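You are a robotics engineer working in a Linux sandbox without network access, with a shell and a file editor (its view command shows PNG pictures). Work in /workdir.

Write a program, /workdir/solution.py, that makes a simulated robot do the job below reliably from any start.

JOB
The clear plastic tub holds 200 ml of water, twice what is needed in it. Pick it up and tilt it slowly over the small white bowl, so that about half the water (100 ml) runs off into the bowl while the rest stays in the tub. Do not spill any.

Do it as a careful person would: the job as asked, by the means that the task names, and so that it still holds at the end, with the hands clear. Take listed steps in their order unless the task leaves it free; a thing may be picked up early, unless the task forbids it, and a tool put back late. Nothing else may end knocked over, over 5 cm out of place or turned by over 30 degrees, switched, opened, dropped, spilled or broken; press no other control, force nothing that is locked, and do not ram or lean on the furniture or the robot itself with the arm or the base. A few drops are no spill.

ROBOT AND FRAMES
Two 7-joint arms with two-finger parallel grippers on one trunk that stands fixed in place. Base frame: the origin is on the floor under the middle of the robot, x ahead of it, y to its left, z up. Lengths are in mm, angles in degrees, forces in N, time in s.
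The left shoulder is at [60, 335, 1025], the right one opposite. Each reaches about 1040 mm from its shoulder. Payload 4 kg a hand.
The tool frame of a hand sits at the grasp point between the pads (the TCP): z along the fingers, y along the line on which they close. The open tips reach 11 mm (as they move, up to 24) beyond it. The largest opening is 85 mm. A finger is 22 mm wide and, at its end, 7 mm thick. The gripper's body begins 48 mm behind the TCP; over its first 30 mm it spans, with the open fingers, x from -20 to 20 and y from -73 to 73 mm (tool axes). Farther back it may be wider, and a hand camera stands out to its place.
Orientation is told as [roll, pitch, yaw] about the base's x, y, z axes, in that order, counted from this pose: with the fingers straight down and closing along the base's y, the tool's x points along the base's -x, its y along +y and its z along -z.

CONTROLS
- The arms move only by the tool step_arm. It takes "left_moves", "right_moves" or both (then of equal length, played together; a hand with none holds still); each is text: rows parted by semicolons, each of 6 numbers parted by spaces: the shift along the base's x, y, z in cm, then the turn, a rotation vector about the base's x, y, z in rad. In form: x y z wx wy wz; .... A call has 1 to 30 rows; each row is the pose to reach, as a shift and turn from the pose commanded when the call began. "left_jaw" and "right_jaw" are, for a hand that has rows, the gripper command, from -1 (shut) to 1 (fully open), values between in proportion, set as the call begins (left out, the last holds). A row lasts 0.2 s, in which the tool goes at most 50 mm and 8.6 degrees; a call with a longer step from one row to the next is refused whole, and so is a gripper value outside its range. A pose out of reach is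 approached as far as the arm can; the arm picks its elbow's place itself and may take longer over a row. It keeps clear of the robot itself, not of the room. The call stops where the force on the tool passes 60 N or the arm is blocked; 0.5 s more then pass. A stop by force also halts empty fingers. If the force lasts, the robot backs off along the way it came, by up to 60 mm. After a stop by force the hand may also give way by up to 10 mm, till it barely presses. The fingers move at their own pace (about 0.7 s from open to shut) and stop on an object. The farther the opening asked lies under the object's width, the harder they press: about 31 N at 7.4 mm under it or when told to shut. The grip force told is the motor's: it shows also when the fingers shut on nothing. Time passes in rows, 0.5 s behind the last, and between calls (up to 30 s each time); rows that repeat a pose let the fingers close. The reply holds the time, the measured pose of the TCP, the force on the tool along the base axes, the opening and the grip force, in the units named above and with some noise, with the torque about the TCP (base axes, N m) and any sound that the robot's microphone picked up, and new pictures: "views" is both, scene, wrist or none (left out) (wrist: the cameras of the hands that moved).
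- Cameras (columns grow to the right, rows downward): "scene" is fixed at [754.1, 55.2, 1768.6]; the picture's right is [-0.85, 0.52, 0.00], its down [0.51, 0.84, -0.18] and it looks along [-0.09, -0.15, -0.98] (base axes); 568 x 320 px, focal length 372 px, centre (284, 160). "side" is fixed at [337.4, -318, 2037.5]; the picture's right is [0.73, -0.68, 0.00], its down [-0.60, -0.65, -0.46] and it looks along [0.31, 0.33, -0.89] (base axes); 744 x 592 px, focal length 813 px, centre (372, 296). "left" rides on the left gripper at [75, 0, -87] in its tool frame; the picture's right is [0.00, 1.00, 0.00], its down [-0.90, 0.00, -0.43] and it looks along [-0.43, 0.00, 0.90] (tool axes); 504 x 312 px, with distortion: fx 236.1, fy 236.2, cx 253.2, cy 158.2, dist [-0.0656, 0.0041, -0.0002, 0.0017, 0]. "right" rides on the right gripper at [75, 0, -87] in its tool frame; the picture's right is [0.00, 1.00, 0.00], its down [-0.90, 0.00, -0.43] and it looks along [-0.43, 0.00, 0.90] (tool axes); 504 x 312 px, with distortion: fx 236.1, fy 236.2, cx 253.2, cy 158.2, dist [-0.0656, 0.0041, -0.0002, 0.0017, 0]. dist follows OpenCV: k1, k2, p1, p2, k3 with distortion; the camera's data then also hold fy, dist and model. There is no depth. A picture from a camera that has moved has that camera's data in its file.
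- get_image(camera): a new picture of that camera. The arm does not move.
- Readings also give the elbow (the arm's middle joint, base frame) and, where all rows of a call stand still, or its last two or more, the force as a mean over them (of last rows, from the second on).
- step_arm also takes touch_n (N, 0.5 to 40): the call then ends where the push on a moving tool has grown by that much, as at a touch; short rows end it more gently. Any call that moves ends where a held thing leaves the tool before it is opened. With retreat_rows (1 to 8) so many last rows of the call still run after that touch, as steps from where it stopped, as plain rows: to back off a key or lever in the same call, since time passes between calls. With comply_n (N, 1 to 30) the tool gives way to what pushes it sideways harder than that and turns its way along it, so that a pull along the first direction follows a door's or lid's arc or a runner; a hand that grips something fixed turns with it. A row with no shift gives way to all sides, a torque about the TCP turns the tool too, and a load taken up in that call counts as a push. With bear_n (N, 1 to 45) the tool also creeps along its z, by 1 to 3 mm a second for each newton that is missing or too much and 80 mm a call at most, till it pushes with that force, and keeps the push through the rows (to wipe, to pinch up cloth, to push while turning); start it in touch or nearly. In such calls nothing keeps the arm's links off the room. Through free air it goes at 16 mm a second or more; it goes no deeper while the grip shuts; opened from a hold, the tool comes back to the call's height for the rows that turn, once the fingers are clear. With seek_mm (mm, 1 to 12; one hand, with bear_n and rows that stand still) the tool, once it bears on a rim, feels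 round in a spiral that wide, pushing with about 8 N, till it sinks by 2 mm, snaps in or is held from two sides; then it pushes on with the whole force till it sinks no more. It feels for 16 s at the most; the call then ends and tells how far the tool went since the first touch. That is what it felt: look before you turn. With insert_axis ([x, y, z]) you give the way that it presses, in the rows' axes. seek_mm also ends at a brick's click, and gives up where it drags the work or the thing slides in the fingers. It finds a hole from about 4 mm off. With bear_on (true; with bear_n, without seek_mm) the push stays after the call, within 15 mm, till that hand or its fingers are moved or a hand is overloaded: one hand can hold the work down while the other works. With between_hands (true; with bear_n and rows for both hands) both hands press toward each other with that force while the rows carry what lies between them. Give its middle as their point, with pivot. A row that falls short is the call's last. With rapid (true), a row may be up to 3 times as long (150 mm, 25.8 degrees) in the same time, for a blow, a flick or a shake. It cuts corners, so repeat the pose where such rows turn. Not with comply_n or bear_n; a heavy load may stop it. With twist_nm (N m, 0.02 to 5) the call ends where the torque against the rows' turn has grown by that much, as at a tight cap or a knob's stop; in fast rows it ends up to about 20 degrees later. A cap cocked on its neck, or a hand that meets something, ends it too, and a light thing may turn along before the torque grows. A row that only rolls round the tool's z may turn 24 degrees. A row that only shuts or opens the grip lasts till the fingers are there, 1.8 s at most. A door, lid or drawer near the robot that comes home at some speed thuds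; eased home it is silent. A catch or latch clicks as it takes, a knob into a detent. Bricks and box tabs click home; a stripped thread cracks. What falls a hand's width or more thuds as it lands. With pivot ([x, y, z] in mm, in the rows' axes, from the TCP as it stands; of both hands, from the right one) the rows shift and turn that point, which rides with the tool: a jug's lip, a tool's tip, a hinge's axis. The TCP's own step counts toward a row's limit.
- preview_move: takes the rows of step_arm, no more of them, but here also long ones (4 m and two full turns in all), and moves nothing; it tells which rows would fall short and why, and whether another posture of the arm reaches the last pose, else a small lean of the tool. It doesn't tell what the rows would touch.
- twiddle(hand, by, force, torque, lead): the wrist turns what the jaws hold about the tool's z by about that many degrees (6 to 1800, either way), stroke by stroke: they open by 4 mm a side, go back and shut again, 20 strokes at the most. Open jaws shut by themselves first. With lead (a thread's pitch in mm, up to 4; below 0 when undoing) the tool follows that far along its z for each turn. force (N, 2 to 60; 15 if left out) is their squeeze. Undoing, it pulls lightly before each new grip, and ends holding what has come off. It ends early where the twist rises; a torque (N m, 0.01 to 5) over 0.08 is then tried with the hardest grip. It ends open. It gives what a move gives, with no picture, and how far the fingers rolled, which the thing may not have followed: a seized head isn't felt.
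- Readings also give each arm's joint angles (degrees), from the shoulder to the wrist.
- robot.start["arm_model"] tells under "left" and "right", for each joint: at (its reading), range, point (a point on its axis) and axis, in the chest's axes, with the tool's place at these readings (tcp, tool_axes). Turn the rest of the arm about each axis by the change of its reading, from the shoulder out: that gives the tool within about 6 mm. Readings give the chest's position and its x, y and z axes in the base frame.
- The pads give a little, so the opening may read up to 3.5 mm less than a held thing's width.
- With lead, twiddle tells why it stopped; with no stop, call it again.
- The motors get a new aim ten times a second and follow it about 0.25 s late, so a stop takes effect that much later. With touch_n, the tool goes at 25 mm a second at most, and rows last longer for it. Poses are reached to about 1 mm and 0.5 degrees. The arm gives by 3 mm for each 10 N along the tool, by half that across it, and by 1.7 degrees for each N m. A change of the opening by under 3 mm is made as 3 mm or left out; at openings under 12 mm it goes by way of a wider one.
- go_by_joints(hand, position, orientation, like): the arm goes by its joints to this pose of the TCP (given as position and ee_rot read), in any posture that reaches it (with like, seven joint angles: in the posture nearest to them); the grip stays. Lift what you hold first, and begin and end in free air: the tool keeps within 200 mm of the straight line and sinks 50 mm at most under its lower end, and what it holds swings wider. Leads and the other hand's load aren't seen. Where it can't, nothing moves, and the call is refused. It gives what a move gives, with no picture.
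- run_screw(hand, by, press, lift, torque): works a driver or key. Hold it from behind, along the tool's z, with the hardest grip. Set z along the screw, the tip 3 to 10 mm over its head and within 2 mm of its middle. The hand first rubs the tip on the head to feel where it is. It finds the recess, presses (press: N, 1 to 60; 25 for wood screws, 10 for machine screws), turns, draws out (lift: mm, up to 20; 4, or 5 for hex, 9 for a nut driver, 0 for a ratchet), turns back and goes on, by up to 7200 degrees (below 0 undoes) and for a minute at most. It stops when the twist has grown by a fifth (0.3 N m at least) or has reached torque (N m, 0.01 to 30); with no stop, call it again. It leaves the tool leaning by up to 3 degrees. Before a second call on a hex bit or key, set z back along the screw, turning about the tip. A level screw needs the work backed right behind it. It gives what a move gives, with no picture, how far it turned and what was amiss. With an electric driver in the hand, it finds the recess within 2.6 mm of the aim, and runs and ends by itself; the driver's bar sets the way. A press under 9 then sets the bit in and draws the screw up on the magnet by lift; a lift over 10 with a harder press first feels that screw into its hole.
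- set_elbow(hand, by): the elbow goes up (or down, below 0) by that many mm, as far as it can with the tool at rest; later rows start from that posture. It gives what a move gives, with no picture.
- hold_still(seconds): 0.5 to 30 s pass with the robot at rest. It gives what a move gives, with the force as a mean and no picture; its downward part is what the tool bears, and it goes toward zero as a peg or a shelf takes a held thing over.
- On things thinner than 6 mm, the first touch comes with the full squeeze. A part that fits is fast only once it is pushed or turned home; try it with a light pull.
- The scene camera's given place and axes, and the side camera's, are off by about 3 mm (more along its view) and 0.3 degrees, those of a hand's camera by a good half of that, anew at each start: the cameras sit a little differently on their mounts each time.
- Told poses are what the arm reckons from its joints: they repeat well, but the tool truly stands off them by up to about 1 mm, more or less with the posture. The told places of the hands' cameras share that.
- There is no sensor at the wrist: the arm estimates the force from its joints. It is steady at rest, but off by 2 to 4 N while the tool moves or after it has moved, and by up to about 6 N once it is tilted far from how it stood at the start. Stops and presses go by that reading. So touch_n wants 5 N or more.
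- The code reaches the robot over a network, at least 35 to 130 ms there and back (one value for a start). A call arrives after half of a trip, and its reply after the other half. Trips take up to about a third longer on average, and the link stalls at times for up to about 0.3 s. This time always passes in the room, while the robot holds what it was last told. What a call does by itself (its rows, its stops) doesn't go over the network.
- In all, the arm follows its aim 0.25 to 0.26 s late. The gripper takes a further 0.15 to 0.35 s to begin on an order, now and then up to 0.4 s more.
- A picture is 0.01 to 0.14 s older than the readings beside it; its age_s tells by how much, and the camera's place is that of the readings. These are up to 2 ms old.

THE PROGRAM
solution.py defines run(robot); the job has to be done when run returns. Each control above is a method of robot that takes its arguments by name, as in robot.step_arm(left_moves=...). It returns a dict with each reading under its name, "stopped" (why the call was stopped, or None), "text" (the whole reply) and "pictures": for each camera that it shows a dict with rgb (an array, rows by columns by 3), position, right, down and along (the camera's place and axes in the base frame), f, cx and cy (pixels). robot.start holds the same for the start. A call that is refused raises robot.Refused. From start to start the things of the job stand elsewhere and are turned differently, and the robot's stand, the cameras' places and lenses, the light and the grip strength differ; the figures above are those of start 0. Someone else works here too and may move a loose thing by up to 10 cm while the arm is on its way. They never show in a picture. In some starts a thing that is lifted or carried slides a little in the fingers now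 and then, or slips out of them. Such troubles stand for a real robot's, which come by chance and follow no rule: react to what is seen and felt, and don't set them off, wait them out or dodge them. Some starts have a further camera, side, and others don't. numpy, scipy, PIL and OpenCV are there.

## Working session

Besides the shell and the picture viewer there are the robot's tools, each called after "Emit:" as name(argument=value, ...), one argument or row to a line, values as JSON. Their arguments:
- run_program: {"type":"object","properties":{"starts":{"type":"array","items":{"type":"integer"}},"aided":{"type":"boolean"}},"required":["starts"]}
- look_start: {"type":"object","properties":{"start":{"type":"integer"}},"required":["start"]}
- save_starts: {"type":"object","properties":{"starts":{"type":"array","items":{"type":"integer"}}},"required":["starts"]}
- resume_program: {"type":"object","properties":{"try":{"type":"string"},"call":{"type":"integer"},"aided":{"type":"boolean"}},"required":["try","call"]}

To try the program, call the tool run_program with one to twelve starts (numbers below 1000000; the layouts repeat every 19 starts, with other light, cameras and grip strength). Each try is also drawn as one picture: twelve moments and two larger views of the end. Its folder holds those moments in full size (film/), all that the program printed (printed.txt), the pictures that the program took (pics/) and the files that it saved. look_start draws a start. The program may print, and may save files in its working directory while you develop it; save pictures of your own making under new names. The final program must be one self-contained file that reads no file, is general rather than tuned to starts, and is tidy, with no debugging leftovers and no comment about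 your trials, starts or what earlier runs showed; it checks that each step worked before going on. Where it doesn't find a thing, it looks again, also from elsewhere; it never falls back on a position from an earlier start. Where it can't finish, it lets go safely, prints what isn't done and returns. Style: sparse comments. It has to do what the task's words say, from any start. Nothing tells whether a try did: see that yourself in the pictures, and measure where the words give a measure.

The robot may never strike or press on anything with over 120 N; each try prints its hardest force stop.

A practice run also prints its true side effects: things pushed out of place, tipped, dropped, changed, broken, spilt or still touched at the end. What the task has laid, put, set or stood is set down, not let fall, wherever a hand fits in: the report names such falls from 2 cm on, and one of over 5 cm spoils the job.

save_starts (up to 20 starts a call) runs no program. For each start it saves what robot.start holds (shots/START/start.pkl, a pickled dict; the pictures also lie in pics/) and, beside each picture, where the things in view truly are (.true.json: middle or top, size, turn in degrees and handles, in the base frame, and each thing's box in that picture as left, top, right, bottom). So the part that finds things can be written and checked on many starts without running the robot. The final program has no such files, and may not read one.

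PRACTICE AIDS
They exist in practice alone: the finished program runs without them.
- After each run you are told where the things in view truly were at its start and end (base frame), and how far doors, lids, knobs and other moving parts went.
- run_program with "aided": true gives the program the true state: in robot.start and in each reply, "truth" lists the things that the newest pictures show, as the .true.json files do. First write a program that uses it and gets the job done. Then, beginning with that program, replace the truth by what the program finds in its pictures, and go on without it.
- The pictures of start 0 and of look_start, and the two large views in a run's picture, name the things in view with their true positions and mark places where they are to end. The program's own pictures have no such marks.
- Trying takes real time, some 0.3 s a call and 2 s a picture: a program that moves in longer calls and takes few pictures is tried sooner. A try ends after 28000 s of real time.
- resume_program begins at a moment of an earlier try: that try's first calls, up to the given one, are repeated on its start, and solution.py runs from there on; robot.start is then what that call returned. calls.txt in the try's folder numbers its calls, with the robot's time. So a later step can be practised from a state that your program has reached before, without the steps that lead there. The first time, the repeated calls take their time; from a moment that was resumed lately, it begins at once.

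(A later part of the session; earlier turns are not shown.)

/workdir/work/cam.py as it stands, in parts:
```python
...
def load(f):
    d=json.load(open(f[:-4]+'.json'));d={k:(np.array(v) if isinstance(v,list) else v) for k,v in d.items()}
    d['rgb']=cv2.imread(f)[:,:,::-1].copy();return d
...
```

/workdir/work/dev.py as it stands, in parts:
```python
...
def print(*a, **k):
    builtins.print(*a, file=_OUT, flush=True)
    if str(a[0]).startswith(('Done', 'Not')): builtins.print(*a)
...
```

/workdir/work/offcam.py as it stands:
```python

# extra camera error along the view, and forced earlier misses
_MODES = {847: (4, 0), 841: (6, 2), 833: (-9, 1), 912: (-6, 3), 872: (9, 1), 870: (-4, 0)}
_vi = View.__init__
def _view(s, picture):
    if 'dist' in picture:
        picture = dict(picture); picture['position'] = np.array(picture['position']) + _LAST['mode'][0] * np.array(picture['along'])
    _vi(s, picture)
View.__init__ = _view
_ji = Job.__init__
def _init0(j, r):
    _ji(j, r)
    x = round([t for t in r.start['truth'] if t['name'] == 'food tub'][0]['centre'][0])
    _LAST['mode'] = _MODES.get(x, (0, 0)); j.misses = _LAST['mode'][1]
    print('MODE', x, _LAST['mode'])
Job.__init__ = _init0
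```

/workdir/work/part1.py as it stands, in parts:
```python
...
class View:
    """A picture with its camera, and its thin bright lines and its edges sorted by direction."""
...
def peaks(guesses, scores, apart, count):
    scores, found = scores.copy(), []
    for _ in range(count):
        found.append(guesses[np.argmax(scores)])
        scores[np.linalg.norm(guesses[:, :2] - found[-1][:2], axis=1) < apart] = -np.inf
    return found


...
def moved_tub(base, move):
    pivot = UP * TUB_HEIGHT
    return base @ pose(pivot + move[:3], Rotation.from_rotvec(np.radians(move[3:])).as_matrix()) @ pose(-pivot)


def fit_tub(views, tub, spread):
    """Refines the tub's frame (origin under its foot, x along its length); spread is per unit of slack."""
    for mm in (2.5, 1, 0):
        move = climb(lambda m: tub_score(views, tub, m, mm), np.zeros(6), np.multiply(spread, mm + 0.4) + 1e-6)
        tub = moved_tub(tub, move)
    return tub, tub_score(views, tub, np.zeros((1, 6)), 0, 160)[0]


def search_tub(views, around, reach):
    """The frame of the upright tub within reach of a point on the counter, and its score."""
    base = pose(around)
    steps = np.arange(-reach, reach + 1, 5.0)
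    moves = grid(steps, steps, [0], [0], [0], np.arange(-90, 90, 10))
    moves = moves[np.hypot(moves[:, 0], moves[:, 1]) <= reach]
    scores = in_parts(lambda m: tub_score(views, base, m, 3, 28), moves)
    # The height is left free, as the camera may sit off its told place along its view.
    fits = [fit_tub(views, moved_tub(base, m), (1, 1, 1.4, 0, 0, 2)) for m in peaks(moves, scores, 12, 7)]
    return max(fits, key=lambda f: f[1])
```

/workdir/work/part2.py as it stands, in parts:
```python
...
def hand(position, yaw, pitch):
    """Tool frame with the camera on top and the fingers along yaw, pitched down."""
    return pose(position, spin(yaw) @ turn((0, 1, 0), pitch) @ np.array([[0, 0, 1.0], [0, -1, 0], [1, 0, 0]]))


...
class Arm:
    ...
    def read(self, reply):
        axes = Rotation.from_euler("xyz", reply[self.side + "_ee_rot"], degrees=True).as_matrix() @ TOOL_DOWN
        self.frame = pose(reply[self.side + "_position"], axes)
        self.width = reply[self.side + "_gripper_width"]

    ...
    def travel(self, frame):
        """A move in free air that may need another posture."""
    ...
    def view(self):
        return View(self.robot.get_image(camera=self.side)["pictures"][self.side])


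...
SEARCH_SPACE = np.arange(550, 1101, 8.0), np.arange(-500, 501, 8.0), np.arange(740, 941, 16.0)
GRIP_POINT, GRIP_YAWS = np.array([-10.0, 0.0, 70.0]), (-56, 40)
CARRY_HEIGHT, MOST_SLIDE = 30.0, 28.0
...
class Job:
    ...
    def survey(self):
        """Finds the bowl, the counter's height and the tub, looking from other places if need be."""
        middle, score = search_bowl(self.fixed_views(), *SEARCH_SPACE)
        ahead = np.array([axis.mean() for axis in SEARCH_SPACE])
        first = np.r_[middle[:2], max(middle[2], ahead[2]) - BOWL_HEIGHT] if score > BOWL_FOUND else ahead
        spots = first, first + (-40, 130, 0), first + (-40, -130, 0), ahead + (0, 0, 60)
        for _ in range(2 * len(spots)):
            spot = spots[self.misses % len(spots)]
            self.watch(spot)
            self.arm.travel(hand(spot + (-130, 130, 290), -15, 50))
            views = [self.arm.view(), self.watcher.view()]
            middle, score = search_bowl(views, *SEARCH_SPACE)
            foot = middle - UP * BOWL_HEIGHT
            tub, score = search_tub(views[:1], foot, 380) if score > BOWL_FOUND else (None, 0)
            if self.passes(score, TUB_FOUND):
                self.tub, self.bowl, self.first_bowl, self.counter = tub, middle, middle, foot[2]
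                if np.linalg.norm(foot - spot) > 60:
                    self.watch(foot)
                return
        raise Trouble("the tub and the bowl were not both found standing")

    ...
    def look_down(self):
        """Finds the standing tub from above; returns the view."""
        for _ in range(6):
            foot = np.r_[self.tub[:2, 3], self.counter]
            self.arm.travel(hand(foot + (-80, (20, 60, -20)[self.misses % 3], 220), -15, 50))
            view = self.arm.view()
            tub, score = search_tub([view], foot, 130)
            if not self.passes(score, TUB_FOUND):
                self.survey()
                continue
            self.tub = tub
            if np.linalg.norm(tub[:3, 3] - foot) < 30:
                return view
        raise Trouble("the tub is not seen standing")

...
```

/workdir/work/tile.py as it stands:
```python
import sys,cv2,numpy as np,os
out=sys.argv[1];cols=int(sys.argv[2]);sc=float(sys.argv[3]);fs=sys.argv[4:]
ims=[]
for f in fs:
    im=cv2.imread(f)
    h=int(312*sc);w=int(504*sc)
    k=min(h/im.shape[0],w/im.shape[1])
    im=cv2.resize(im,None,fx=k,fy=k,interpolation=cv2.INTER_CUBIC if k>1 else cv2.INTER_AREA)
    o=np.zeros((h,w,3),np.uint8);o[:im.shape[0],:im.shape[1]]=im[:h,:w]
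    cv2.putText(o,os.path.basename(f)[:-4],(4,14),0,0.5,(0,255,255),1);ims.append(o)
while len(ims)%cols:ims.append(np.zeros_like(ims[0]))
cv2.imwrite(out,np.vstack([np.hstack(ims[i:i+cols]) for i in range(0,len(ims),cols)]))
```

```bash
cd /workdir && cat work/part1.py work/part2.py > solution.py; grep -v search_bowl runs/014_start1016/dev.txt | cut -c1-170; for d in runs/014_*; do echo "$d $(grep MODE $d/dev.txt) conf: $(grep confirm: $d/dev.txt | grep -o 'sc[0-9.]*\|GONE' | tr -d 'sc' | sort | sed -n '1p;$p' | tr '\n' ' ') search: $(grep search_tub $d/dev.txt | awk '{for(i=1;i<=NF;i++) if($i=="TRUE") printf "%s ",$(i-1)}') grips: $(grep 'grip: (0' $d/dev.txt | cut -d, -f2 | tr -d '\n') $(grep -c '!!' $d/dev.txt)"; done
```

```text
MODE 920 (0, 0)
 13.4 search_tub: [924.  140.7 859.2] y73.7 t0.0 0.36 TRUE [920.0, 141.0, 867.0] y-108.0 t0
 21.2 search_tub: [921.6 138.9 860. ] y72.5 t0.0 0.42 TRUE [920.0, 141.0, 867.0] y-108.0 t0
 21.2 plan_turn: (0, array([-43.7,   6.9, 138.3]), np.int64(-40), array([-12.4,   0. ,   0. ]))
 24.6 confirm: [921.4 139.5 861.7] y72.6 t0.0 sc0.37 TRUE [920.0, 141.0, 867.0] y-108.0 t0
 30.2 grip: (0, 6.5)
 37.5 grip: (26, 26.0)
 43.6 search_tub: [906.4 137.3 861.4] y32.7 t0.0 0.52 TRUE [905.0, 139.0, 867.0] y-147.0 t0
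 48.1 confirm: [908.6 140.8 865. ] y32.2 t0.0 sc0.45 TRUE [905.0, 139.0, 867.0] y-147.0 t0
 50.9 confirm: [908.2 139.5 865.2] y32.7 t0.0 sc0.48 TRUE [905.0, 139.0, 867.0] y-147.0 t0
 50.9 water_level: 52.25 205
 54.4 confirm: [908.2 140.8 864.5] y33.0 t0.0 sc0.50 TRUE [905.0, 139.0, 867.0] y-147.0 t0
 56.9 grip: (0, 58.0)
 59.3 hold: [910.9 140.5 871. ] y32.6 t0.3 sc0.23 in [-12.7  -0.5  94.3] [0.  0.1 0.2] w58.9 ml205 TRUE [908.0, 137.0, 874.0] y-147.0 t0
 64.5 grip: (85, 85.2)
 72.3 search_tub: [909.4 134.3 860.8] y32.1 t0.0 0.50 TRUE [908.0, 137.0, 867.0] y-147.0 t0
 77.1 confirm: [913.  139.5 862.9] y33.0 t0.0 sc0.45 TRUE [908.0, 137.0, 867.0] y-147.0 t0
 79.9 confirm: [910.9 137.1 865.3] y32.0 t0.0 sc0.44 TRUE [908.0, 137.0, 867.0] y-147.0 t0
 79.9 water_level: 52.0 204
 83.6 confirm: [911.2 137.9 864.5] y32.8 t0.0 sc0.49 TRUE [908.0, 137.0, 867.0] y-147.0 t0
 86.4 grip: (0, 57.7)
 88.7 hold: [912.6 137.5 893.5] y31.9 t0.3 sc0.24 in [-11.8   0.3  72.1] [-0.2  0.5  0.2] w57.7 ml204 TRUE [909.0, 135.0, 897.0] y-149.0 t0
 88.7 pouring_yaw: -25
 92.7 hold: [888.8 110.1 894.9] y12.9 t0.2 sc0.23 in [-11.5   0.7  71.8] [-0.3  0.5  0.2] w57.7 ml204 TRUE [885.0, 109.0, 898.0] y-168.0 t0
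 92.7 pouring_yaw: -25
 96.7 hold: [868.5  82.1 863.8] y-6.0 t0.6 sc0.45 in [-15.4   0.9 103.2] [-0.3  1.   0.1] w59.2 ml204 TRUE [865.0, 83.0, 868.0] y174.0 t0
101.6 grip: (85, 85.2)
108.8 search_tub: [867.7  80.1 861.3] y-6.0 t0.0 0.53 TRUE [866.0, 82.0, 867.0] y174.0 t0
113.4 confirm: [869.1  80.6 865.2] y-6.6 t0.0 sc0.36 TRUE [866.0, 82.0, 867.0] y174.0 t0
116.0 confirm: [869.1  80.3 864.3] y-6.5 t0.0 sc0.38 TRUE [866.0, 82.0, 867.0] y174.0 t0
116.0 water_level: 52.0 204
119.7 confirm: [869.5  80.4 863.7] y-6.1 t0.0 sc0.42 TRUE [866.0, 82.0, 867.0] y174.0 t0
122.3 grip: (0, 57.7)
124.8 hold: [869.9  79.9 893.1] y-6.5 t0.2 sc0.30 in [-11.6   0.8  71.2] [-0.1 -0.2 -0.2] w57.7 ml204 TRUE [866.0, 81.0, 897.0] y173.0 t0
124.8 pouring_yaw: -25
129.6 hold: [840.   55.8 894.4] y-25.3 t0.3 sc0.27 in [-10.7   1.   70.7] [-0.2 -0.3 -0.2] w57.7 ml204 TRUE [838.0, 58.0, 898.0] y155.0 t0
135.0 hold: [842.1  29.9 903.1] y-21.5 t29.2 sc0.33 in [-11.    1.   70.9] [-0.2 -0.4 -0.1] w57.7 ml204 TRUE [840.0, 30.0, 908.0] y158.0 t29
140.4 hold: [844.   12.  893.7] y-12.1 t58.1 sc0.33 in [-10.9   1.1  71.1] [-0.3 -0.2 -0. ] w57.7 ml204 TRUE [842.0, 10.0, 898.0] y168.0 t58
150.5 hold: [844.6  10.4 891.3] y-6.6 t69.2 sc0.34 in [-11.2   1.   70.8] [-0.3 -0.2  0. ] w57.7 ml164 TRUE [842.0, 8.0, 896.0] y174.0 t69
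154.7 hold: [843.3   8.2 891.7] y-5.0 t72.4 sc0.33 in [-11.1   1.1  71. ] [-0.2 -0.2  0. ] w57.7 ml124 TRUE [841.0, 5.0, 896.0] y175.0 t72
161.0 hold: [844.6   8.1 892.1] y-4.0 t74.1 sc0.33 in [-11.3   1.   71.1] [-0.2 -0.2  0. ] w57.7 ml104 TRUE [842.0, 5.0, 896.0] y176.0 t74
169.2 hold: [839.6  56.4 894.5] y-24.9 t0.4 sc0.35 in [-11.1   1.1  70.6] [-0.3 -0.2  0. ] w57.7 ml104 TRUE [837.0, 59.0, 898.0] y155.0 t1
169.2 free_place: [0. 0. 0.]
172.8 hold: [869.3  79.  893.5] y-6.5 t0.4 sc0.39 in [-11.4   1.1  71.1] [-0.3 -0.1  0. ] w57.7 ml104 TRUE [866.0, 80.0, 897.0] y174.0 t0
179.4 grip: (85, 85.2)
186.8 search_tub: [867.8  78.1 861.3] y-6.7 t0.0 0.54 TRUE [866.0, 80.0, 867.0] y174.0 t0
190.8 confirm: [869.4  78.6 865.5] y-7.1 t0.0 sc0.38 TRUE [866.0, 80.0, 867.0] y174.0 t0
193.4 confirm: [869.3  78.  863.9] y-6.8 t0.0 sc0.37 TRUE [866.0, 80.0, 867.0] y174.0 t0
193.4 water_level: 28.5 107
195.4 grip: (85, 85.2)
Done. About 97 ml were poured and 107 ml are in the tub.
runs/014_start1005 MODE 910 (0, 0) conf: 0.35 0.49  search: 0.35 0.45 0.55 0.56  grips:  4.9) 58.0) 0
runs/014_start1013 MODE 872 (9, 1) conf: 0.29 0.51  search: 0.42 0.53 0.55 0.54  grips:  6.8) 59.5) 0
runs/014_start1016 MODE 920 (0, 0) conf: 0.36 0.50  search: 0.36 0.42 0.52 0.50 0.53 0.54  grips:  6.5) 58.0) 57.7) 57.7) 0
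runs/014_start1021 MODE 833 (-9, 1) conf: 0.29 0.39  search: 0.36 0.50 0.40 0.35 0.35  grips:  3.1) 58.0) 0
runs/014_start45 MODE 847 (4, 0) conf: 0.26 0.37  search: 0.38 0.55 0.57  grips:  59.7) 0
runs/014_start48 MODE 841 (6, 2) conf: 0.27 0.31  search: 0.51 0.54 0.53 0.57  grips:  6.5) 58.5) 0
runs/014_start54 MODE 870 (-4, 0) conf: 0.17 0.40  search: 0.53 0.56 0.64 0.60  grips:  3.5) 57.9) 0
runs/014_start68 MODE 912 (-6, 3) conf: 0.28 0.42  search: 0.35 0.23 0.38 0.47 0.44  grips:  58.0) 0
```

```bash
cd /workdir && grep -v "search_bowl\|hold:" runs/014_start1021/dev.txt | cut -c1-150; cat > work/stat3.py <<'E'
import sys,glob,json
from multiprocessing import Pool
exec(open('work/part1.py').read()+open('work/part2.py').read())
exec(open('work/cam.py').read())
cv2.setNumThreads(1)
def one(d):
    out=d[5:]
    for f in sorted(glob.glob(d+'/pics/*_left.png'))[2:]:
        c=load(f)
        if abs(c['along'][2]+0.967)<0.01 and abs(np.degrees(np.arctan2(c['along'][1],c['along'][0]))+15)<3 and c['position'][2]<1160:
            hit=c['position']+c['along']*(870-c['position'][2])/c['along'][2]
            t,s=search_tub([View(c)],np.r_[hit[:2],800.5],130)
            out+=f'  {f[-12:-9]}:{s:.2f}'
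    return out
if __name__=='__main__':
    with Pool(2) as p:
        for o in p.imap(one,sorted(glob.glob('runs/01[23]_start*'))):print(o,flush=True)
E
OMP_NUM_THREADS=1 OPENBLAS_NUM_THREADS=1 timeout 570 python work/stat3.py
```

```text
MODE 833 (-9, 1)
 12.3 search_tub: [763.4  93.7 844.5] y-90.0 t0.0 0.36 TRUE [833.0, 148.0, 867.0] y-88.0 t0
 21.6 search_tub: [832.3 146.3 872.4] y-88.2 t0.0 0.50 TRUE [833.0, 148.0, 867.0] y-88.0 t0
 24.7 search_tub: [831.5 146.1 873. ] y-88.7 t0.0 0.40 TRUE [833.0, 148.0, 867.0] y-88.0 t0
 24.7 plan_turn: (0, array([-43.7,  -6.9, 138.3]), np.int64(45), array([17.7,  0. ,  0. ]))
 28.3 confirm: [829.8 146.5 874.9] y-88.2 t0.0 sc0.30 TRUE [833.0, 148.0, 867.0] y-88.0 t0
 33.9 grip: (0, 3.1)
 41.7 grip: (26, 26.0)
 48.5 search_tub: [843.4 148.2 873.7] y-43.6 t0.0 0.35 TRUE [845.0, 150.0, 867.0] y-44.0 t0
 52.9 confirm: [840.4 151.5 870.8] y-43.5 t0.0 sc0.33 TRUE [845.0, 150.0, 867.0] y-44.0 t0
 55.5 confirm: [840.1 151.9 871.8] y-43.4 t0.0 sc0.29 TRUE [845.0, 150.0, 867.0] y-44.0 t0
 55.5 water_level: 50.5 197
 59.1 confirm: [839.9 152.3 871.9] y-44.0 t0.0 sc0.39 TRUE [845.0, 150.0, 867.0] y-44.0 t0
 61.9 grip: (0, 58.0)
 64.2 pouring_yaw: -25
 67.7 pouring_yaw: -25
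 72.1 pouring_yaw: -25
117.9 free_place: [0. 0. 0.]
120.8 free_place: [0. 0. 0.]
123.7 free_place: [0. 0. 0.]
133.0 grip: (85, 84.8)
140.0 search_tub: [842.9 147.2 873.1] y-43.8 t0.0 0.35 TRUE [845.0, 149.0, 867.0] y-43.0 t0
144.0 confirm: [839.8 150.7 870.3] y-43.2 t0.0 sc0.34 TRUE [845.0, 149.0, 867.0] y-43.0 t0
146.6 confirm: [839.7 151.5 871.9] y-43.1 t0.0 sc0.30 TRUE [845.0, 149.0, 867.0] y-43.0 t0
146.6 water_level: 27.5 103
148.6 grip: (85, 84.8)
Done. About 95 ml were poured and 103 ml are in the tub.
012_start1000  012:0.57  027:0.62  083:0.61
012_start1001  012:0.52  028:0.59  095:0.60
012_start1002  012:0.46  028:0.57  097:0.56
012_start1003  012:0.62  068:0.63
012_start1004  011:0.54  027:0.63  094:0.63
012_start1005  011:0.44  027:0.55  089:0.55
012_start1006  012:0.53  081:0.50
012_start1007  012:0.46  028:0.54  104:0.56
012_start1008  012:0.55  037:0.57  093:0.58
012_start1009  012:0.51  028:0.61  083:0.61
013_start1010  012:0.46  028:0.55  084:0.56
013_start1011  012:0.52  074:0.52
013_start1012  012:0.62  038:0.57  093:0.57
013_start1013  012:0.55  027:0.61  090:0.61
013_start1014  011:0.59  074:0.59
013_start1015  012:0.60  076:0.61
013_start1016  012:0.43  021:0.44  030:0.45  039:0.43  048:0.43
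013_start1017  011:0.59  026:0.69  082:0.69
013_start1018  012:0.51  082:0.49
013_start1019  012:0.60  028:0.64  084:0.64
013_start1020  011:0.59  026:0.63  051:0.64  112:0.64
013_start1021  012:0.41  027:0.56  097:0.54
```

```bash
cd /workdir && ls runs/014_start1021/pics/*_left.png | head -7 | tr '\n' ' '; L=($(ls runs/014_start1021/pics/*_left.png)); python work/tile.py work/t1.png 2 1.35 ${L[1]} ${L[2]} ${L[5]} runs/013_start1021/pics/027_left.png
```

```text
runs/014_start1021/pics/000_left.png runs/014_start1021/pics/007_left.png runs/014_start1021/pics/013_left.png runs/014_start1021/pics/016_left.png runs/014_start1021/pics/018_left.png runs/014_start1021/pics/031_left.png runs/014_start1021/pics/034_left.png 
```

View /workdir/work/t1.png

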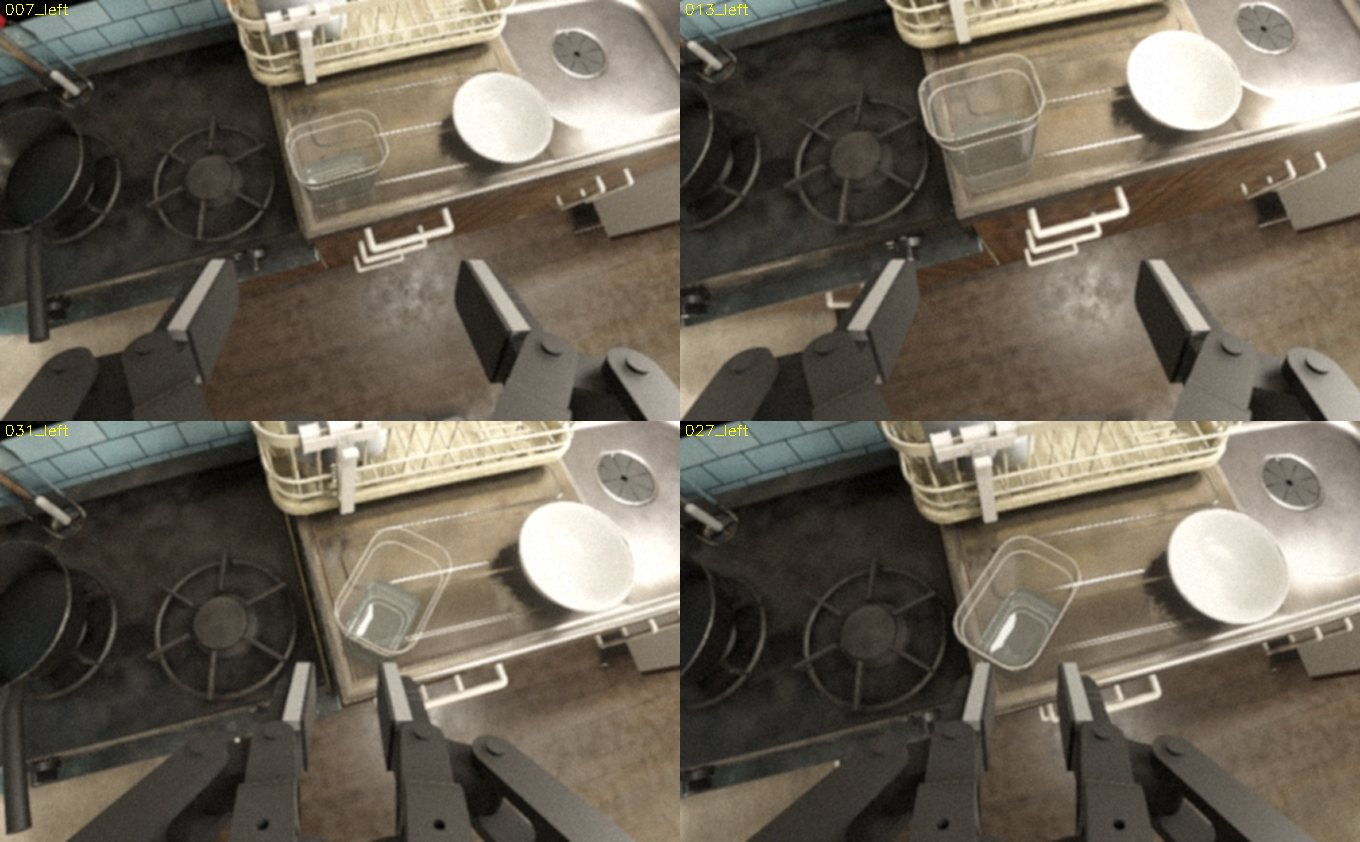

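```bash
cd /workdir && python - <<'E'
p=open('work/part1.py').read()
old=p[p.index("    # The height is left free"):]
new='''    # The height is left somewhat free, as the camera may sit off its told place along its view.
    fits = [fit_tub(views, moved_tub(base, m), (1, 1, 1.4, 0, 0, 2)) for m in peaks(moves, scores, 12, 7)]
    return max(((tub, score * (abs(tub[2, 3] - around[2]) < 15)) for tub, score in fits), key=lambda f: f[1])
'''
p=p.replace(old,new);open('work/part1.py','w').write(p)
p=open('work/part2.py').read()
def rep(a,b):
    global p
    assert p.count(a)==1,a
    p=p.replace(a,b)
rep('spots = first, first + (-40, 130, 0), first + (-40, -130, 0), ahead + (0, 0, 60)','spots = first, first + (-40, -110, 0), first + (-40, 130, 0), ahead + (0, 0, 60)')
rep('''            self.arm.travel(hand(foot + (-80, (20, 60, -20)[self.misses % 3], 220), -15, 50))
''','''            self.arm.travel(hand(foot + OVERLOOKS[self.misses % len(OVERLOOKS)], -15, 50))
''')
rep('''GRIP_POINT, GRIP_YAWS =''','''OVERLOOKS = (-80, 20, 220), (-80, -20, 220), (-125, 20, 220)
GRIP_POINT, GRIP_YAWS =''')
open('work/part2.py','w').write(p)
E
cat work/part1.py work/part2.py > solution.py; python -c "import ast;ast.parse(open('solution.py').read())"; awk 'length>120' solution.py; diff work/final_v1.py solution.py; sed -i 's/^_MODES = .*/_MODES = {833: (-9, 1), 920: (0, 1), 910: (0, 2), 912: (-6, 2), 847: (4, 1), 872: (0, 5)}/' work/offcam.py; cat work/part1.py work/part2.py work/dev.py work/offcam.py > solution.py
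```

```text
224,225c224,226
<     fits = [fit_tub(views, moved_tub(base, m), (1, 1, 0, 0, 0, 2)) for m in peaks(moves, scores, 12, 5)]
<     return max(fits, key=lambda f: f[1])
---
>     # The height is left somewhat free, as the camera may sit off its told place along its view.
>     fits = [fit_tub(views, moved_tub(base, m), (1, 1, 1.4, 0, 0, 2)) for m in peaks(moves, scores, 12, 7)]
>     return max(((tub, score * (abs(tub[2, 3] - around[2]) < 15)) for tub, score in fits), key=lambda f: f[1])
392c393
< BOWL_FOUND, TUB_FOUND, TUB_IN_HAND = 0.35, 0.28, 0.15  # least scores
---
> BOWL_FOUND, TUB_FOUND, TUB_CLOSE_BY, TUB_IN_HAND = 0.35, 0.35, 0.22, 0.15  # least scores
393a395
> OVERLOOKS = (-80, 20, 220), (-80, -20, 220), (-125, 20, 220)
426c428
<         self.least_score = 0.22  # of the tub from close by; eased each time that it is missed
---
>         self.misses = 0  # after each look that finds nothing, the next is from elsewhere and a little less strict
433a436,440
>     def passes(self, score, least):
>         passed = score * min(1 + 0.07 * self.misses, 1.3) > least
>         self.misses += not passed
>         return passed
> 
445c452,454
<         for spot in (first, first + (-40, 130, 0), first + (-40, -130, 0), ahead + (0, 0, 60)):
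---
>         spots = first, first + (-40, -110, 0), first + (-40, 130, 0), ahead + (0, 0, 60)
>         for _ in range(2 * len(spots)):
>             spot = spots[self.misses % len(spots)]
450,451d458
<             if score < BOWL_FOUND:
<                 continue
453,454c460,461
<             tub, score = search_tub(views[:1], foot, 380)
<             if score > TUB_FOUND - 0.04:
---
>             tub, score = search_tub(views[:1], foot, 380) if score > BOWL_FOUND else (None, 0)
>             if self.passes(score, TUB_FOUND):
473c480
<         for _ in range(5):
---
>         for _ in range(6):
475c482
<             self.arm.travel(hand(foot + (-80, 20, 220), -15, 50))
---
>             self.arm.travel(hand(foot + OVERLOOKS[self.misses % len(OVERLOOKS)], -15, 50))
478c485
<             if score < TUB_FOUND:
---
>             if not self.passes(score, TUB_FOUND):
492,493c499
<         if score < self.least_score or far > 10 or angle > 12:
<             self.least_score *= 0.88
---
>         if not self.passes(score * (far < 10 + min(self.misses, 4) and angle < 12), TUB_CLOSE_BY):
```

Emit:
run_program(
  starts=[1021,1016,1005,68,64,1013],
  aided=true,
)

```text
start 1021: the program ran to its end; ended at 153 s after 84 calls; force stops 0; side effects: none; picture: runs/015_start1021/film.png
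truly, at the start (base frame, mm): food tub middle [833.0, 148.0, 867.0], turned -88.0 degrees; small bowl middle [867.0, -84.0, 821.0], turned 180.0 degrees
truly, at the end (base frame, mm): food tub middle [849.0, 149.0, 867.0], turned -43.0 degrees; small bowl middle [867.0, -84.0, 821.0], turned 180.0 degrees; cup peg middle [992.0, 148.0, 886.0], turned -90.0 degrees; vacuum flask middle [1073.0, 159.0, 967.0], turned 153.0 degrees; right burner knob middle [804.0, 311.0, 625.0], turned to 0.0 degrees (shut 0.0, open 150.0); flask cap middle [1080.0, 103.0, 849.0], turned -90.0 degrees; heater spout middle [1170.0, -267.0, 940.0], turned to 0.0 degrees (shut 0.0, open 16.0)
truly, parts that move: heater spout turns from 0 (shut) to 16 (open) degrees: 0 at the start, 0 to 0 on the way, 0 at the end; top sink drawer slides from 0 (shut) to 340 (open) mm: 0 at the start, 0 to 0 on the way, 0 at the end; right burner knob turns from 0 (shut) to 150 (open) degrees: 0 at the start, 0 to 0 on the way, 0 at the end; drip tray spout turns from -30 (shut) to 30 (open) degrees: -0 at the start, -0 to -0 on the way, -0 at the end
Done. About 101 ml were poured and 94 ml are in the tub.

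start 1016: the program ran to its end; ended at 154 s after 84 calls; force stops 0; side effects: none; picture: runs/015_start1016/film.png
truly, at the start (base frame, mm): food tub middle [920.0, 141.0, 867.0], turned -108.0 degrees; small bowl middle [867.0, -78.0, 821.0], turned 122.0 degrees
truly, at the end (base frame, mm): food tub middle [906.0, 140.0, 867.0], turned -148.0 degrees; small bowl middle [867.0, -78.0, 821.0], turned 122.0 degrees; cup peg middle [992.0, 148.0, 886.0], turned -90.0 degrees; vacuum flask middle [1073.0, 160.0, 967.0], turned 153.0 degrees; deep plate middle [1111.0, -45.0, 941.0], turned -86.0 degrees; flask cap middle [1080.0, 103.0, 849.0], turned -90.0 degrees; dish rack middle [1120.0, 32.0, 903.0], turned -90.0 degrees; deep plate middle [1150.0, -44.0, 943.0], turned -87.0 degrees; drip tray middle [1110.0, 31.0, 817.0], turned -90.0 degrees; top sink drawer middle [964.0, 30.0, 666.0], slid to 0.0 (shut 0.0, open 340.0); heater spout middle [1170.0, -267.0, 940.0], turned to 0.0 degrees (shut 0.0, open 16.0)
truly, parts that move: heater spout turns from 0 (shut) to 16 (open) degrees: 0 at the start, 0 to 0 on the way, 0 at the end; top sink drawer slides from 0 (shut) to 340 (open) mm: 0 at the start, 0 to 0 on the way, 0 at the end; drip tray spout turns from -30 (shut) to 30 (open) degrees: -0 at the start, -0 to -0 on the way, -0 at the end; right burner knob turns from 0 (shut) to 150 (open) degrees: 0 at the start, 0 to 0 on the way, 0 at the end; middle sink drawer slides from 0 (shut) to 340 (open) mm: 0 at the start, 0 to 0 on the way, 0 at the end
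Done. About 96 ml were poured and 109 ml are in the tub.

start 1005: the program ran to its end; ended at 144 s after 78 calls; force stops 0; side effects: none; picture: runs/015_start1005/film.png
truly, at the start (base frame, mm): food tub middle [910.0, 124.0, 867.0], turned 58.0 degrees; small bowl middle [884.0, -45.0, 821.0], turned -176.0 degrees
truly, at the end (base frame, mm): food tub middle [898.0, 123.0, 867.0], turned 29.0 degrees; small bowl middle [884.0, -45.0, 821.0], turned -176.0 degrees; cup peg middle [992.0, 148.0, 886.0], turned -90.0 degrees; vacuum flask middle [1073.0, 160.0, 967.0], turned 153.0 degrees; deep plate middle [1111.0, -45.0, 941.0], turned -86.0 degrees; flask cap middle [1080.0, 103.0, 849.0], turned -90.0 degrees; dish rack middle [1120.0, 32.0, 903.0], turned -90.0 degrees; deep plate middle [1150.0, -44.0, 943.0], turned -87.0 degrees; top sink drawer middle [964.0, 30.0, 666.0], slid to 0.0 (shut 0.0, open 340.0); drip tray middle [1110.0, 31.0, 817.0], turned -90.0 degrees; heater spout middle [1170.0, -267.0, 940.0], turned to 0.0 degrees (shut 0.0, open 16.0); drip tray spout middle [1102.0, -159.0, 805.0], turned to -0.0 degrees (shut -30.0, open 30.0); hot water lever middle [1182.0, -202.0, 1171.0], turned to 0.0 degrees (shut 0.0, open 80.0)
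truly, parts that move: heater spout turns from 0 (shut) to 16 (open) degrees: 0 at the start, 0 to 0 on the way, 0 at the end; drip tray spout turns from -30 (shut) to 30 (open) degrees: -0 at the start, -0 to -0 on the way, -0 at the end; hot water lever turns from 0 (shut) to 80 (open) degrees: 0 at the start, 0 to 0 on the way, 0 at the end; top sink drawer slides from 0 (shut) to 340 (open) mm: 0 at the start, 0 to 0 on the way, 0 at the end; right burner knob turns from 0 (shut) to 150 (open) degrees: 0 at the start, 0 to 0 on the way, 0 at the end; water temperature dial turns from -55 (shut) to 55 (open) degrees: -15 at the start, -15 to -15 on the way, -15 at the end; middle sink drawer slides from 0 (shut) to 340 (open) mm: 0 at the start, 0 to 0 on the way, 0 at the end
Done. About 101 ml were poured and 98 ml are in the tub.

start 68: the program ran to its end; ended at 128 s after 72 calls; force stops 0; side effects: none; picture: runs/015_start68/film.png
truly, at the start (base frame, mm): food tub middle [912.0, 154.0, 867.0], turned 172.0 degrees; small bowl middle [885.0, -71.0, 821.0], turned -129.0 degrees
truly, at the end (base frame, mm): food tub middle [914.0, 153.0, 867.0], turned 171.0 degrees; small bowl middle [885.0, -71.0, 821.0], turned -129.0 degrees; cup peg middle [992.0, 148.0, 886.0], turned -90.0 degrees; vacuum flask middle [1073.0, 159.0, 967.0], turned 153.0 degrees; flask cap middle [1080.0, 103.0, 849.0], turned -90.0 degrees; heater spout middle [1170.0, -267.0, 940.0], turned to 0.0 degrees (shut 0.0, open 16.0); right burner knob middle [804.0, 311.0, 625.0], turned to 0.0 degrees (shut 0.0, open 150.0); dish rack middle [1120.0, 32.0, 903.0], turned -90.0 degrees; deep plate middle [1111.0, -45.0, 941.0], turned -86.0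 degrees; drip tray spout middle [1102.0, -160.0, 805.0], turned to -0.0 degrees (shut -30.0, open 30.0)
truly, parts that move: heater spout turns from 0 (shut) to 16 (open) degrees: 0 at the start, 0 to 0 on the way, 0 at the end; drip tray spout turns from -30 (shut) to 30 (open) degrees: -0 at the start, -0 to -0 on the way, -0 at the end; right burner knob turns from 0 (shut) to 150 (open) degrees: 0 at the start, 0 to 0 on the way, 0 at the end; top sink drawer slides from 0 (shut) to 340 (open) mm: 0 at the start, 0 to 0 on the way, 0 at the end; spray trigger turns from 0 (shut) to 24 (open) degrees: -0 at the start, -0 to -0 on the way, -0 at the end; water temperature dial turns from -55 (shut) to 55 (open) degrees: -15 at the start, -15 to -15 on the way, -15 at the end
Done. About 102 ml were poured and 96 ml are in the tub.

start 64: the program ran to its end; ended at 120 s after 66 calls; force stops 0; side effects: none; picture: runs/015_start64/film.png
truly, at the start (base frame, mm): food tub middle [847.0, 104.0, 867.0], turned -31.0 degrees; small bowl middle [819.0, -63.0, 821.0], turned 53.0 degrees
truly, at the end (base frame, mm): food tub middle [848.0, 103.0, 867.0], turned -31.0 degrees; small bowl middle [819.0, -63.0, 821.0], turned 53.0 degrees; cup peg middle [942.0, 148.0, 886.0], turned -90.0 degrees; vacuum flask middle [1023.0, 159.0, 967.0], turned 153.0 degrees; flask cap middle [1030.0, 103.0, 849.0], turned -90.0 degrees; right burner knob middle [754.0, 311.0, 625.0], turned to 0.0 degrees (shut 0.0, open 150.0); dish rack middle [1070.0, 32.0, 903.0], turned -90.0 degrees; deep plate middle [1061.0, -45.0, 941.0], turned -86.0 degrees; heater spout middle [1120.0, -267.0, 940.0], turned to 0.0 degrees (shut 0.0, open 16.0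); drip tray spout middle [1052.0, -160.0, 805.0], turned to -0.0 degrees (shut -30.0, open 30.0); top sink drawer middle [914.0, 30.0, 666.0], slid to 0.0 (shut 0.0, open 340.0); drip tray middle [1060.0, 30.0, 817.0], turned -90.0 degrees
truly, parts that move: heater spout turns from 0 (shut) to 16 (open) degrees: 0 at the start, 0 to 0 on the way, 0 at the end; drip tray spout turns from -30 (shut) to 30 (open) degrees: -0 at the start, -0 to -0 on the way, -0 at the end; top sink drawer slides from 0 (shut) to 340 (open) mm: 0 at the start, 0 to 0 on the way, 0 at the end; water temperature dial turns from -55 (shut) to 55 (open) degrees: -15 at the start, -15 to -15 on the way, -15 at the end; right burner knob turns from 0 (shut) to 150 (open) degrees: 0 at the start, 0 to 0 on the way, 0 at the end; middle sink drawer slides from 0 (shut) to 340 (open) mm: 0 at the start, 0 to 0 on the way, 0 at the end
Done. About 101 ml were poured and 97 ml are in the tub.

start 1013: the program ran to its end; ended at 151 s after 78 calls; force stops 0; side effects: none; picture: runs/015_start1013/film.png
truly, at the start (base frame, mm): food tub middle [872.0, 68.0, 867.0], turned 83.0 degrees; small bowl middle [942.0, -93.0, 821.0], turned -5.0 degrees
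truly, at the end (base frame, mm): food tub middle [888.0, 61.0, 867.0], turned 27.0 degrees; small bowl middle [942.0, -93.0, 821.0], turned -5.0 degrees; cup peg middle [1042.0, 148.0, 886.0], turned -90.0 degrees; heater spout middle [1220.0, -267.0, 940.0], turned to 0.0 degrees (shut 0.0, open 16.0); deep plate middle [1161.0, -45.0, 941.0], turned -86.0 degrees; vacuum flask middle [1123.0, 160.0, 967.0], turned 153.0 degrees; drip tray spout middle [1152.0, -159.0, 805.0], turned to -0.0 degrees (shut -30.0, open 30.0); flask cap middle [1130.0, 103.0, 849.0], turned -90.0 degrees
truly, parts that move: heater spout turns from 0 (shut) to 16 (open) degrees: 0 at the start, 0 to 0 on the way, 0 at the end; drip tray spout turns from -30 (shut) to 30 (open) degrees: -0 at the start, -0 to -0 on the way, -0 at the end; top sink drawer slides from 0 (shut) to 340 (open) mm: 0 at the start, 0 to 0 on the way, 0 at the end; right burner knob turns from 0 (shut) to 150 (open) degrees: 0 at the start, 0 to 0 on the way, 0 at the end; middle sink drawer slides from 0 (shut) to 340 (open) mm: 0 at the start, 0 to 0 on the way, 0 at the end
Done. About 101 ml were poured and 102 ml are in the tub.
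```

```bash
cd /workdir && cat work/part1.py work/part2.py > solution.py; cp solution.py work/final_v2.py; for d in runs/015_*; do echo "$d $(grep MODE $d/dev.txt) conf: $(grep confirm: $d/dev.txt | grep -o 'sc[0-9.]*\|GONE' | tr -d 'sc' | sort | sed -n '1p;$p' | tr '\n' ' ') search: $(grep search_tub $d/dev.txt | awk '{for(i=1;i<=NF;i++) if($i=="TRUE") printf "%s ",$(i-1)}') grips: $(grep 'grip: (0' $d/dev.txt | cut -d, -f2 | tr -d '\n') $(grep -c '!!' $d/dev.txt)"; grep search_tub $d/dev.txt | head -1; done; md5sum solution.py; grep -n "hold:" runs/015_start1016/dev.txt | cut -c1-150 | head -14
```

```text
runs/015_start1005 MODE 910 (0, 2) conf: 0.37 0.49  search: 0.40 0.46 0.43 0.44  grips:  4.9) 57.7) 0
 11.6 search_tub: [911.8 121.2 865. ] y58.3 t0.0 0.40 TRUE [910.0, 124.0, 867.0] y58.0 t0
runs/015_start1013 MODE 872 (0, 5) conf: 0.41 0.51  search: 0.49 0.60 0.50 0.51  grips:  5.2) 58.0) 0
 13.3 search_tub: [872.6  67.1 865.3] y82.4 t0.0 0.49 TRUE [872.0, 68.0, 867.0] y83.0 t0
runs/015_start1016 MODE 920 (0, 1) conf: 0.37 0.48  search: 0.40 0.50 0.48 0.54  grips:  6.5) 57.7) 0
 13.0 search_tub: [925.2 142.8 858.5] y73.5 t0.0 0.40 TRUE [920.0, 141.0, 867.0] y-108.0 t0
runs/015_start1021 MODE 833 (-9, 1) conf: 0.29 0.39  search: 0.50 0.47 0.49 0.53  grips:  3.6) 58.0) 0
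 13.4 search_tub: [832.1 148.5 872.2] y-88.1 t0.0 0.50 TRUE [833.0, 148.0, 867.0] y-88.0 t0
runs/015_start64 MODE 847 (4, 1) conf: 0.26 0.36  search: 0.42 0.54 0.52  grips:  57.5) 0
 13.7 search_tub: [847.3 103.7 866.7] y-30.7 t0.0 0.42 TRUE [847.0, 104.0, 867.0] y-31.0 t0
runs/015_start68 MODE 912 (-6, 2) conf: 0.27 0.42  search: 0.37 0.39 0.38  grips:  58.0) 0
 12.4 search_tub: [911.3 156.1 871. ] y-8.4 t0.0 0.37 TRUE [912.0, 154.0, 867.0] y172.0 t0
f6b7473d4cd0781a3ddf14c6ff9894ef  solution.py
18: 60.7 hold: [909.7 140.1 894.5] y32.0 t0.3 sc0.23 in [-11.6   0.1  70.6] [-0.2  0.2  0.1] w57.7 ml205 TRUE [907.0, 137.0, 898.0] y-149.0 t0
21: 64.4 hold: [885.9 110.5 894.7] y12.6 t0.1 sc0.20 in [-12.1   0.6  70.7] [-0.3  0.1  0.2] w57.7 ml205 TRUE [882.0, 109.0, 898.0] y-168.0 t0
24: 68.1 hold: [862.6  82.2 894.8] y-6.3 t0.1 sc0.33 in [-12.1   0.7  70.5] [-0.5  0.2  0.2] w57.7 ml205 TRUE [859.0, 83.0, 899.0] y174.0 t0
27: 72.9 hold: [838.8  53.6 894.1] y-25.0 t0.5 sc0.30 in [-11.8   0.9  70.5] [-0.6  0.2  0.3] w57.7 ml205 TRUE [836.0, 56.0, 898.0] y155.0 t0
29: 78.2 hold: [841.   27.9 904.4] y-21.7 t29.4 sc0.34 in [-11.7   0.9  70.3] [-0.5  0.1  0.2] w57.7 ml205 TRUE [839.0, 28.0, 909.0] y158.0 t29
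31: 83.4 hold: [843.7   9.8 895. ] y-12.2 t58.1 sc0.33 in [-11.7   0.8  70.7] [-0.6  0.1  0.3] w57.7 ml205 TRUE [841.0, 8.0, 900.0] y168.0 t58
33: 93.2 hold: [844.    8.1 892.6] y-6.3 t69.4 sc0.31 in [-11.9   0.9  70.6] [-0.7  0.2  0.3] w57.7 ml162 TRUE [842.0, 5.0, 897.0] y174.0 t69
35: 97.5 hold: [842.9   6.7 894. ] y-4.7 t72.6 sc0.33 in [-11.8   0.8  70.5] [-0.7  0.1  0.4] w57.7 ml120 TRUE [841.0, 4.0, 898.0] y176.0 t73
37:104.1 hold: [843.2   6.1 894.8] y-4.4 t74.0 sc0.33 in [-11.7   0.9  70.5] [-0.7  0.1  0.5] w57.7 ml105 TRUE [841.0, 3.0, 899.0] y176.0 t74
38:112.5 hold: [840.6  53.1 898.2] y-24.8 t4.0 sc0.36 in [-12.7   1.1  67.6] [-0.6  4.1  0.2] w57.4 ml105 TRUE [838.0, 56.0, 902.0] y156.0 t4
41:116.5 hold: [862.3  81.2 895.8] y-6.0 t2.6 sc0.38 in [-12.5   1.2  68. ] [-0.5  3.9  0. ] w57.4 ml105 TRUE [859.0, 83.0, 900.0] y174.0 t3
44:121.2 hold: [885.3 111.1 896.6] y13.6 t1.3 sc0.40 in [-12.3   1.5  67.6] [-0.4  3.9 -0.1] w57.4 ml105 TRUE [882.0, 111.0, 900.0] y-166.0 t1
47:125.2 hold: [908.5 140.4 894.5] y32.2 t0.3 sc0.50 in [-12.3   1.5  67.6] [-0.3  3.9 -0.2] w57.4 ml105 TRUE [905.0, 139.0, 898.0] y-148.0 t0
```

```bash
cd /workdir && for s in 64 68 71; do grep "hold:" runs/011_start$s/dev.txt | grep "sc0.1" | cut -c1-160; done; for d in runs/014_* runs/015_*; do echo "$d $(grep hold: $d/dev.txt | grep -o 'sc[0-9.]*' | tr -d 'sc' | sort | head -3 | tr '\n' ' ')"; done; sed -n '/hold/p' runs/011_start68/dev.txt | cut -c1-160
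```

```text
 77.8 hold: [845.  104.9 899.6] y-31.3 t0.2 sc0.12 in [-10.    0.5  70.1] [-0.1 -0.1 -0. ] w57.5 ml198 TRUE [847.0, 102.0, 897.0] y-32.0 t0
 37.0 hold: [910.5 155.1 896.8] y-8.0 t0.5 sc0.14 in [-9.1  0.3 68.9] [ 0.3 -0.3 -0.3] w57.6 ml199 TRUE [912.0, 155.0, 897.0] y172.0 t0
 75.6 hold: [911.2 154.3 897.7] y-7.2 t0.5 sc0.14 in [-9.7  0.4 69.2] [ 0.1 -0.7 -0.3] w57.6 ml199 TRUE [913.0, 154.0, 898.0] y173.0 t0
 81.4 hold: [855.3  62.8 896.4] y-24.6 t0.2 sc0.19 in [-9.8  0.1 69.1] [ 0.2 -0.5 -0.4] w57.6 ml199 TRUE [857.0, 62.0, 896.0] y155.0 t0
 71.0 hold: [847.4 147.8 895.1] y-45.6 t0.1 sc0.13 in [-11.8  -0.2  70.9] [-0.2  0.3  0.1] w57.5 ml201 TRUE [847.0, 148.0, 897.0] y-46.0 t0
 76.6 hold: [840.8  46.3 895.6] y-25.4 t0.2 sc0.15 in [-11.4   0.2  71.1] [-0.4  0.2  0. ] w57.5 ml201 TRUE [841.0, 46.0, 897.0] y-26.0 t0
runs/014_start1005 0.30 0.31 0.31 
runs/014_start1013 0.18 0.20 0.22 
runs/014_start1016 0.23 0.23 0.24 
runs/014_start1021 0.14 0.24 0.25 
runs/014_start45 0.18 0.27 0.28 
runs/014_start48 0.27 0.27 0.27 
runs/014_start54 0.16 0.19 0.23 
runs/014_start68 0.23 0.25 0.27 
runs/015_start1005 0.30 0.31 0.32 
runs/015_start1013 0.14 0.14 0.18 
runs/015_start1016 0.20 0.23 0.30 
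runs/015_start1021 0.12 0.14 0.21 
runs/015_start64 0.18 0.26 0.29 
runs/015_start68 0.15 0.18 0.26 
 37.0 hold: [910.5 155.1 896.8] y-8.0 t0.5 sc0.14 in [-9.1  0.3 68.9] [ 0.3 -0.3 -0.3] w57.6 ml199 TRUE [912.0, 155.0, 897.0] y172.0 t0
 42.7 hold: [826.9 143.9 897.1] y-24.6 t0.3 sc0.21 in [-9.3 -0.1 69.6] [ 0.4 -0.1 -0.3] w57.6 ml199 TRUE [828.0, 143.0, 897.0] y156.0 t0
 46.8 hold: [909.7 154.4 898. ] y-8.5 t0.2 sc0.25 in [-8.8 -0.3 69. ] [ 0.5 -0.3 -0.4] w57.6 ml199 TRUE [912.0, 154.0, 898.0] y171.0 t1
 75.6 hold: [911.2 154.3 897.7] y-7.2 t0.5 sc0.14 in [-9.7  0.4 69.2] [ 0.1 -0.7 -0.3] w57.6 ml199 TRUE [913.0, 154.0, 898.0] y173.0 t0
 81.4 hold: [855.3  62.8 896.4] y-24.6 t0.2 sc0.19 in [-9.8  0.1 69.1] [ 0.2 -0.5 -0.4] w57.6 ml199 TRUE [857.0, 62.0, 896.0] y155.0 t0
 86.8 hold: [858.5  37.6 907.8] y-21.9 t29.0 sc0.20 in [-10.   -0.2  69.3] [ 0.2 -0.5 -0.4] w57.6 ml199 TRUE [860.0, 37.0, 907.0] y158.0 t29
 92.2 hold: [859.8  18.1 898.2] y-11.9 t58.7 sc0.28 in [-9.7 -0.4 68.9] [ 0.1 -0.6 -0.3] w57.6 ml199 TRUE [861.0, 18.0, 897.0] y168.0 t59
102.2 hold: [859.1  17.4 890.4] y-6.5 t69.7 sc0.25 in [-9.4 -0.6 69. ] [-0.  -0.5 -0.4] w57.6 ml158 TRUE [861.0, 17.0, 889.0] y173.0 t70
106.6 hold: [859.9  14.8 888. ] y-5.1 t72.5 sc0.29 in [-9.8 -0.5 68.9] [-0.4 -0.4 -0.4] w57.6 ml122 TRUE [861.0, 15.0, 887.0] y175.0 t73
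113.4 hold: [859.5  15.1 889.4] y-3.5 t74.4 sc0.28 in [-9.5 -0.5 69.1] [-0.5 -0.5 -0.5] w57.6 ml100 TRUE [861.0, 15.0, 888.0] y177.0 t75
122.2 hold: [856.1  62.1 898.3] y-24.8 t0.3 sc0.33 in [-10.   -0.4  69.2] [-0.3 -0.4 -0.5] w57.6 ml100 TRUE [857.0, 61.0, 898.0] y156.0 t1
127.0 hold: [909.9 154.3 897. ] y-7.2 t0.2 sc0.39 in [-9.4 -0.4 69.4] [-0.1 -0.7 -0.5] w57.6 ml100 TRUE [912.0, 153.0, 897.0] y173.0 t0
```

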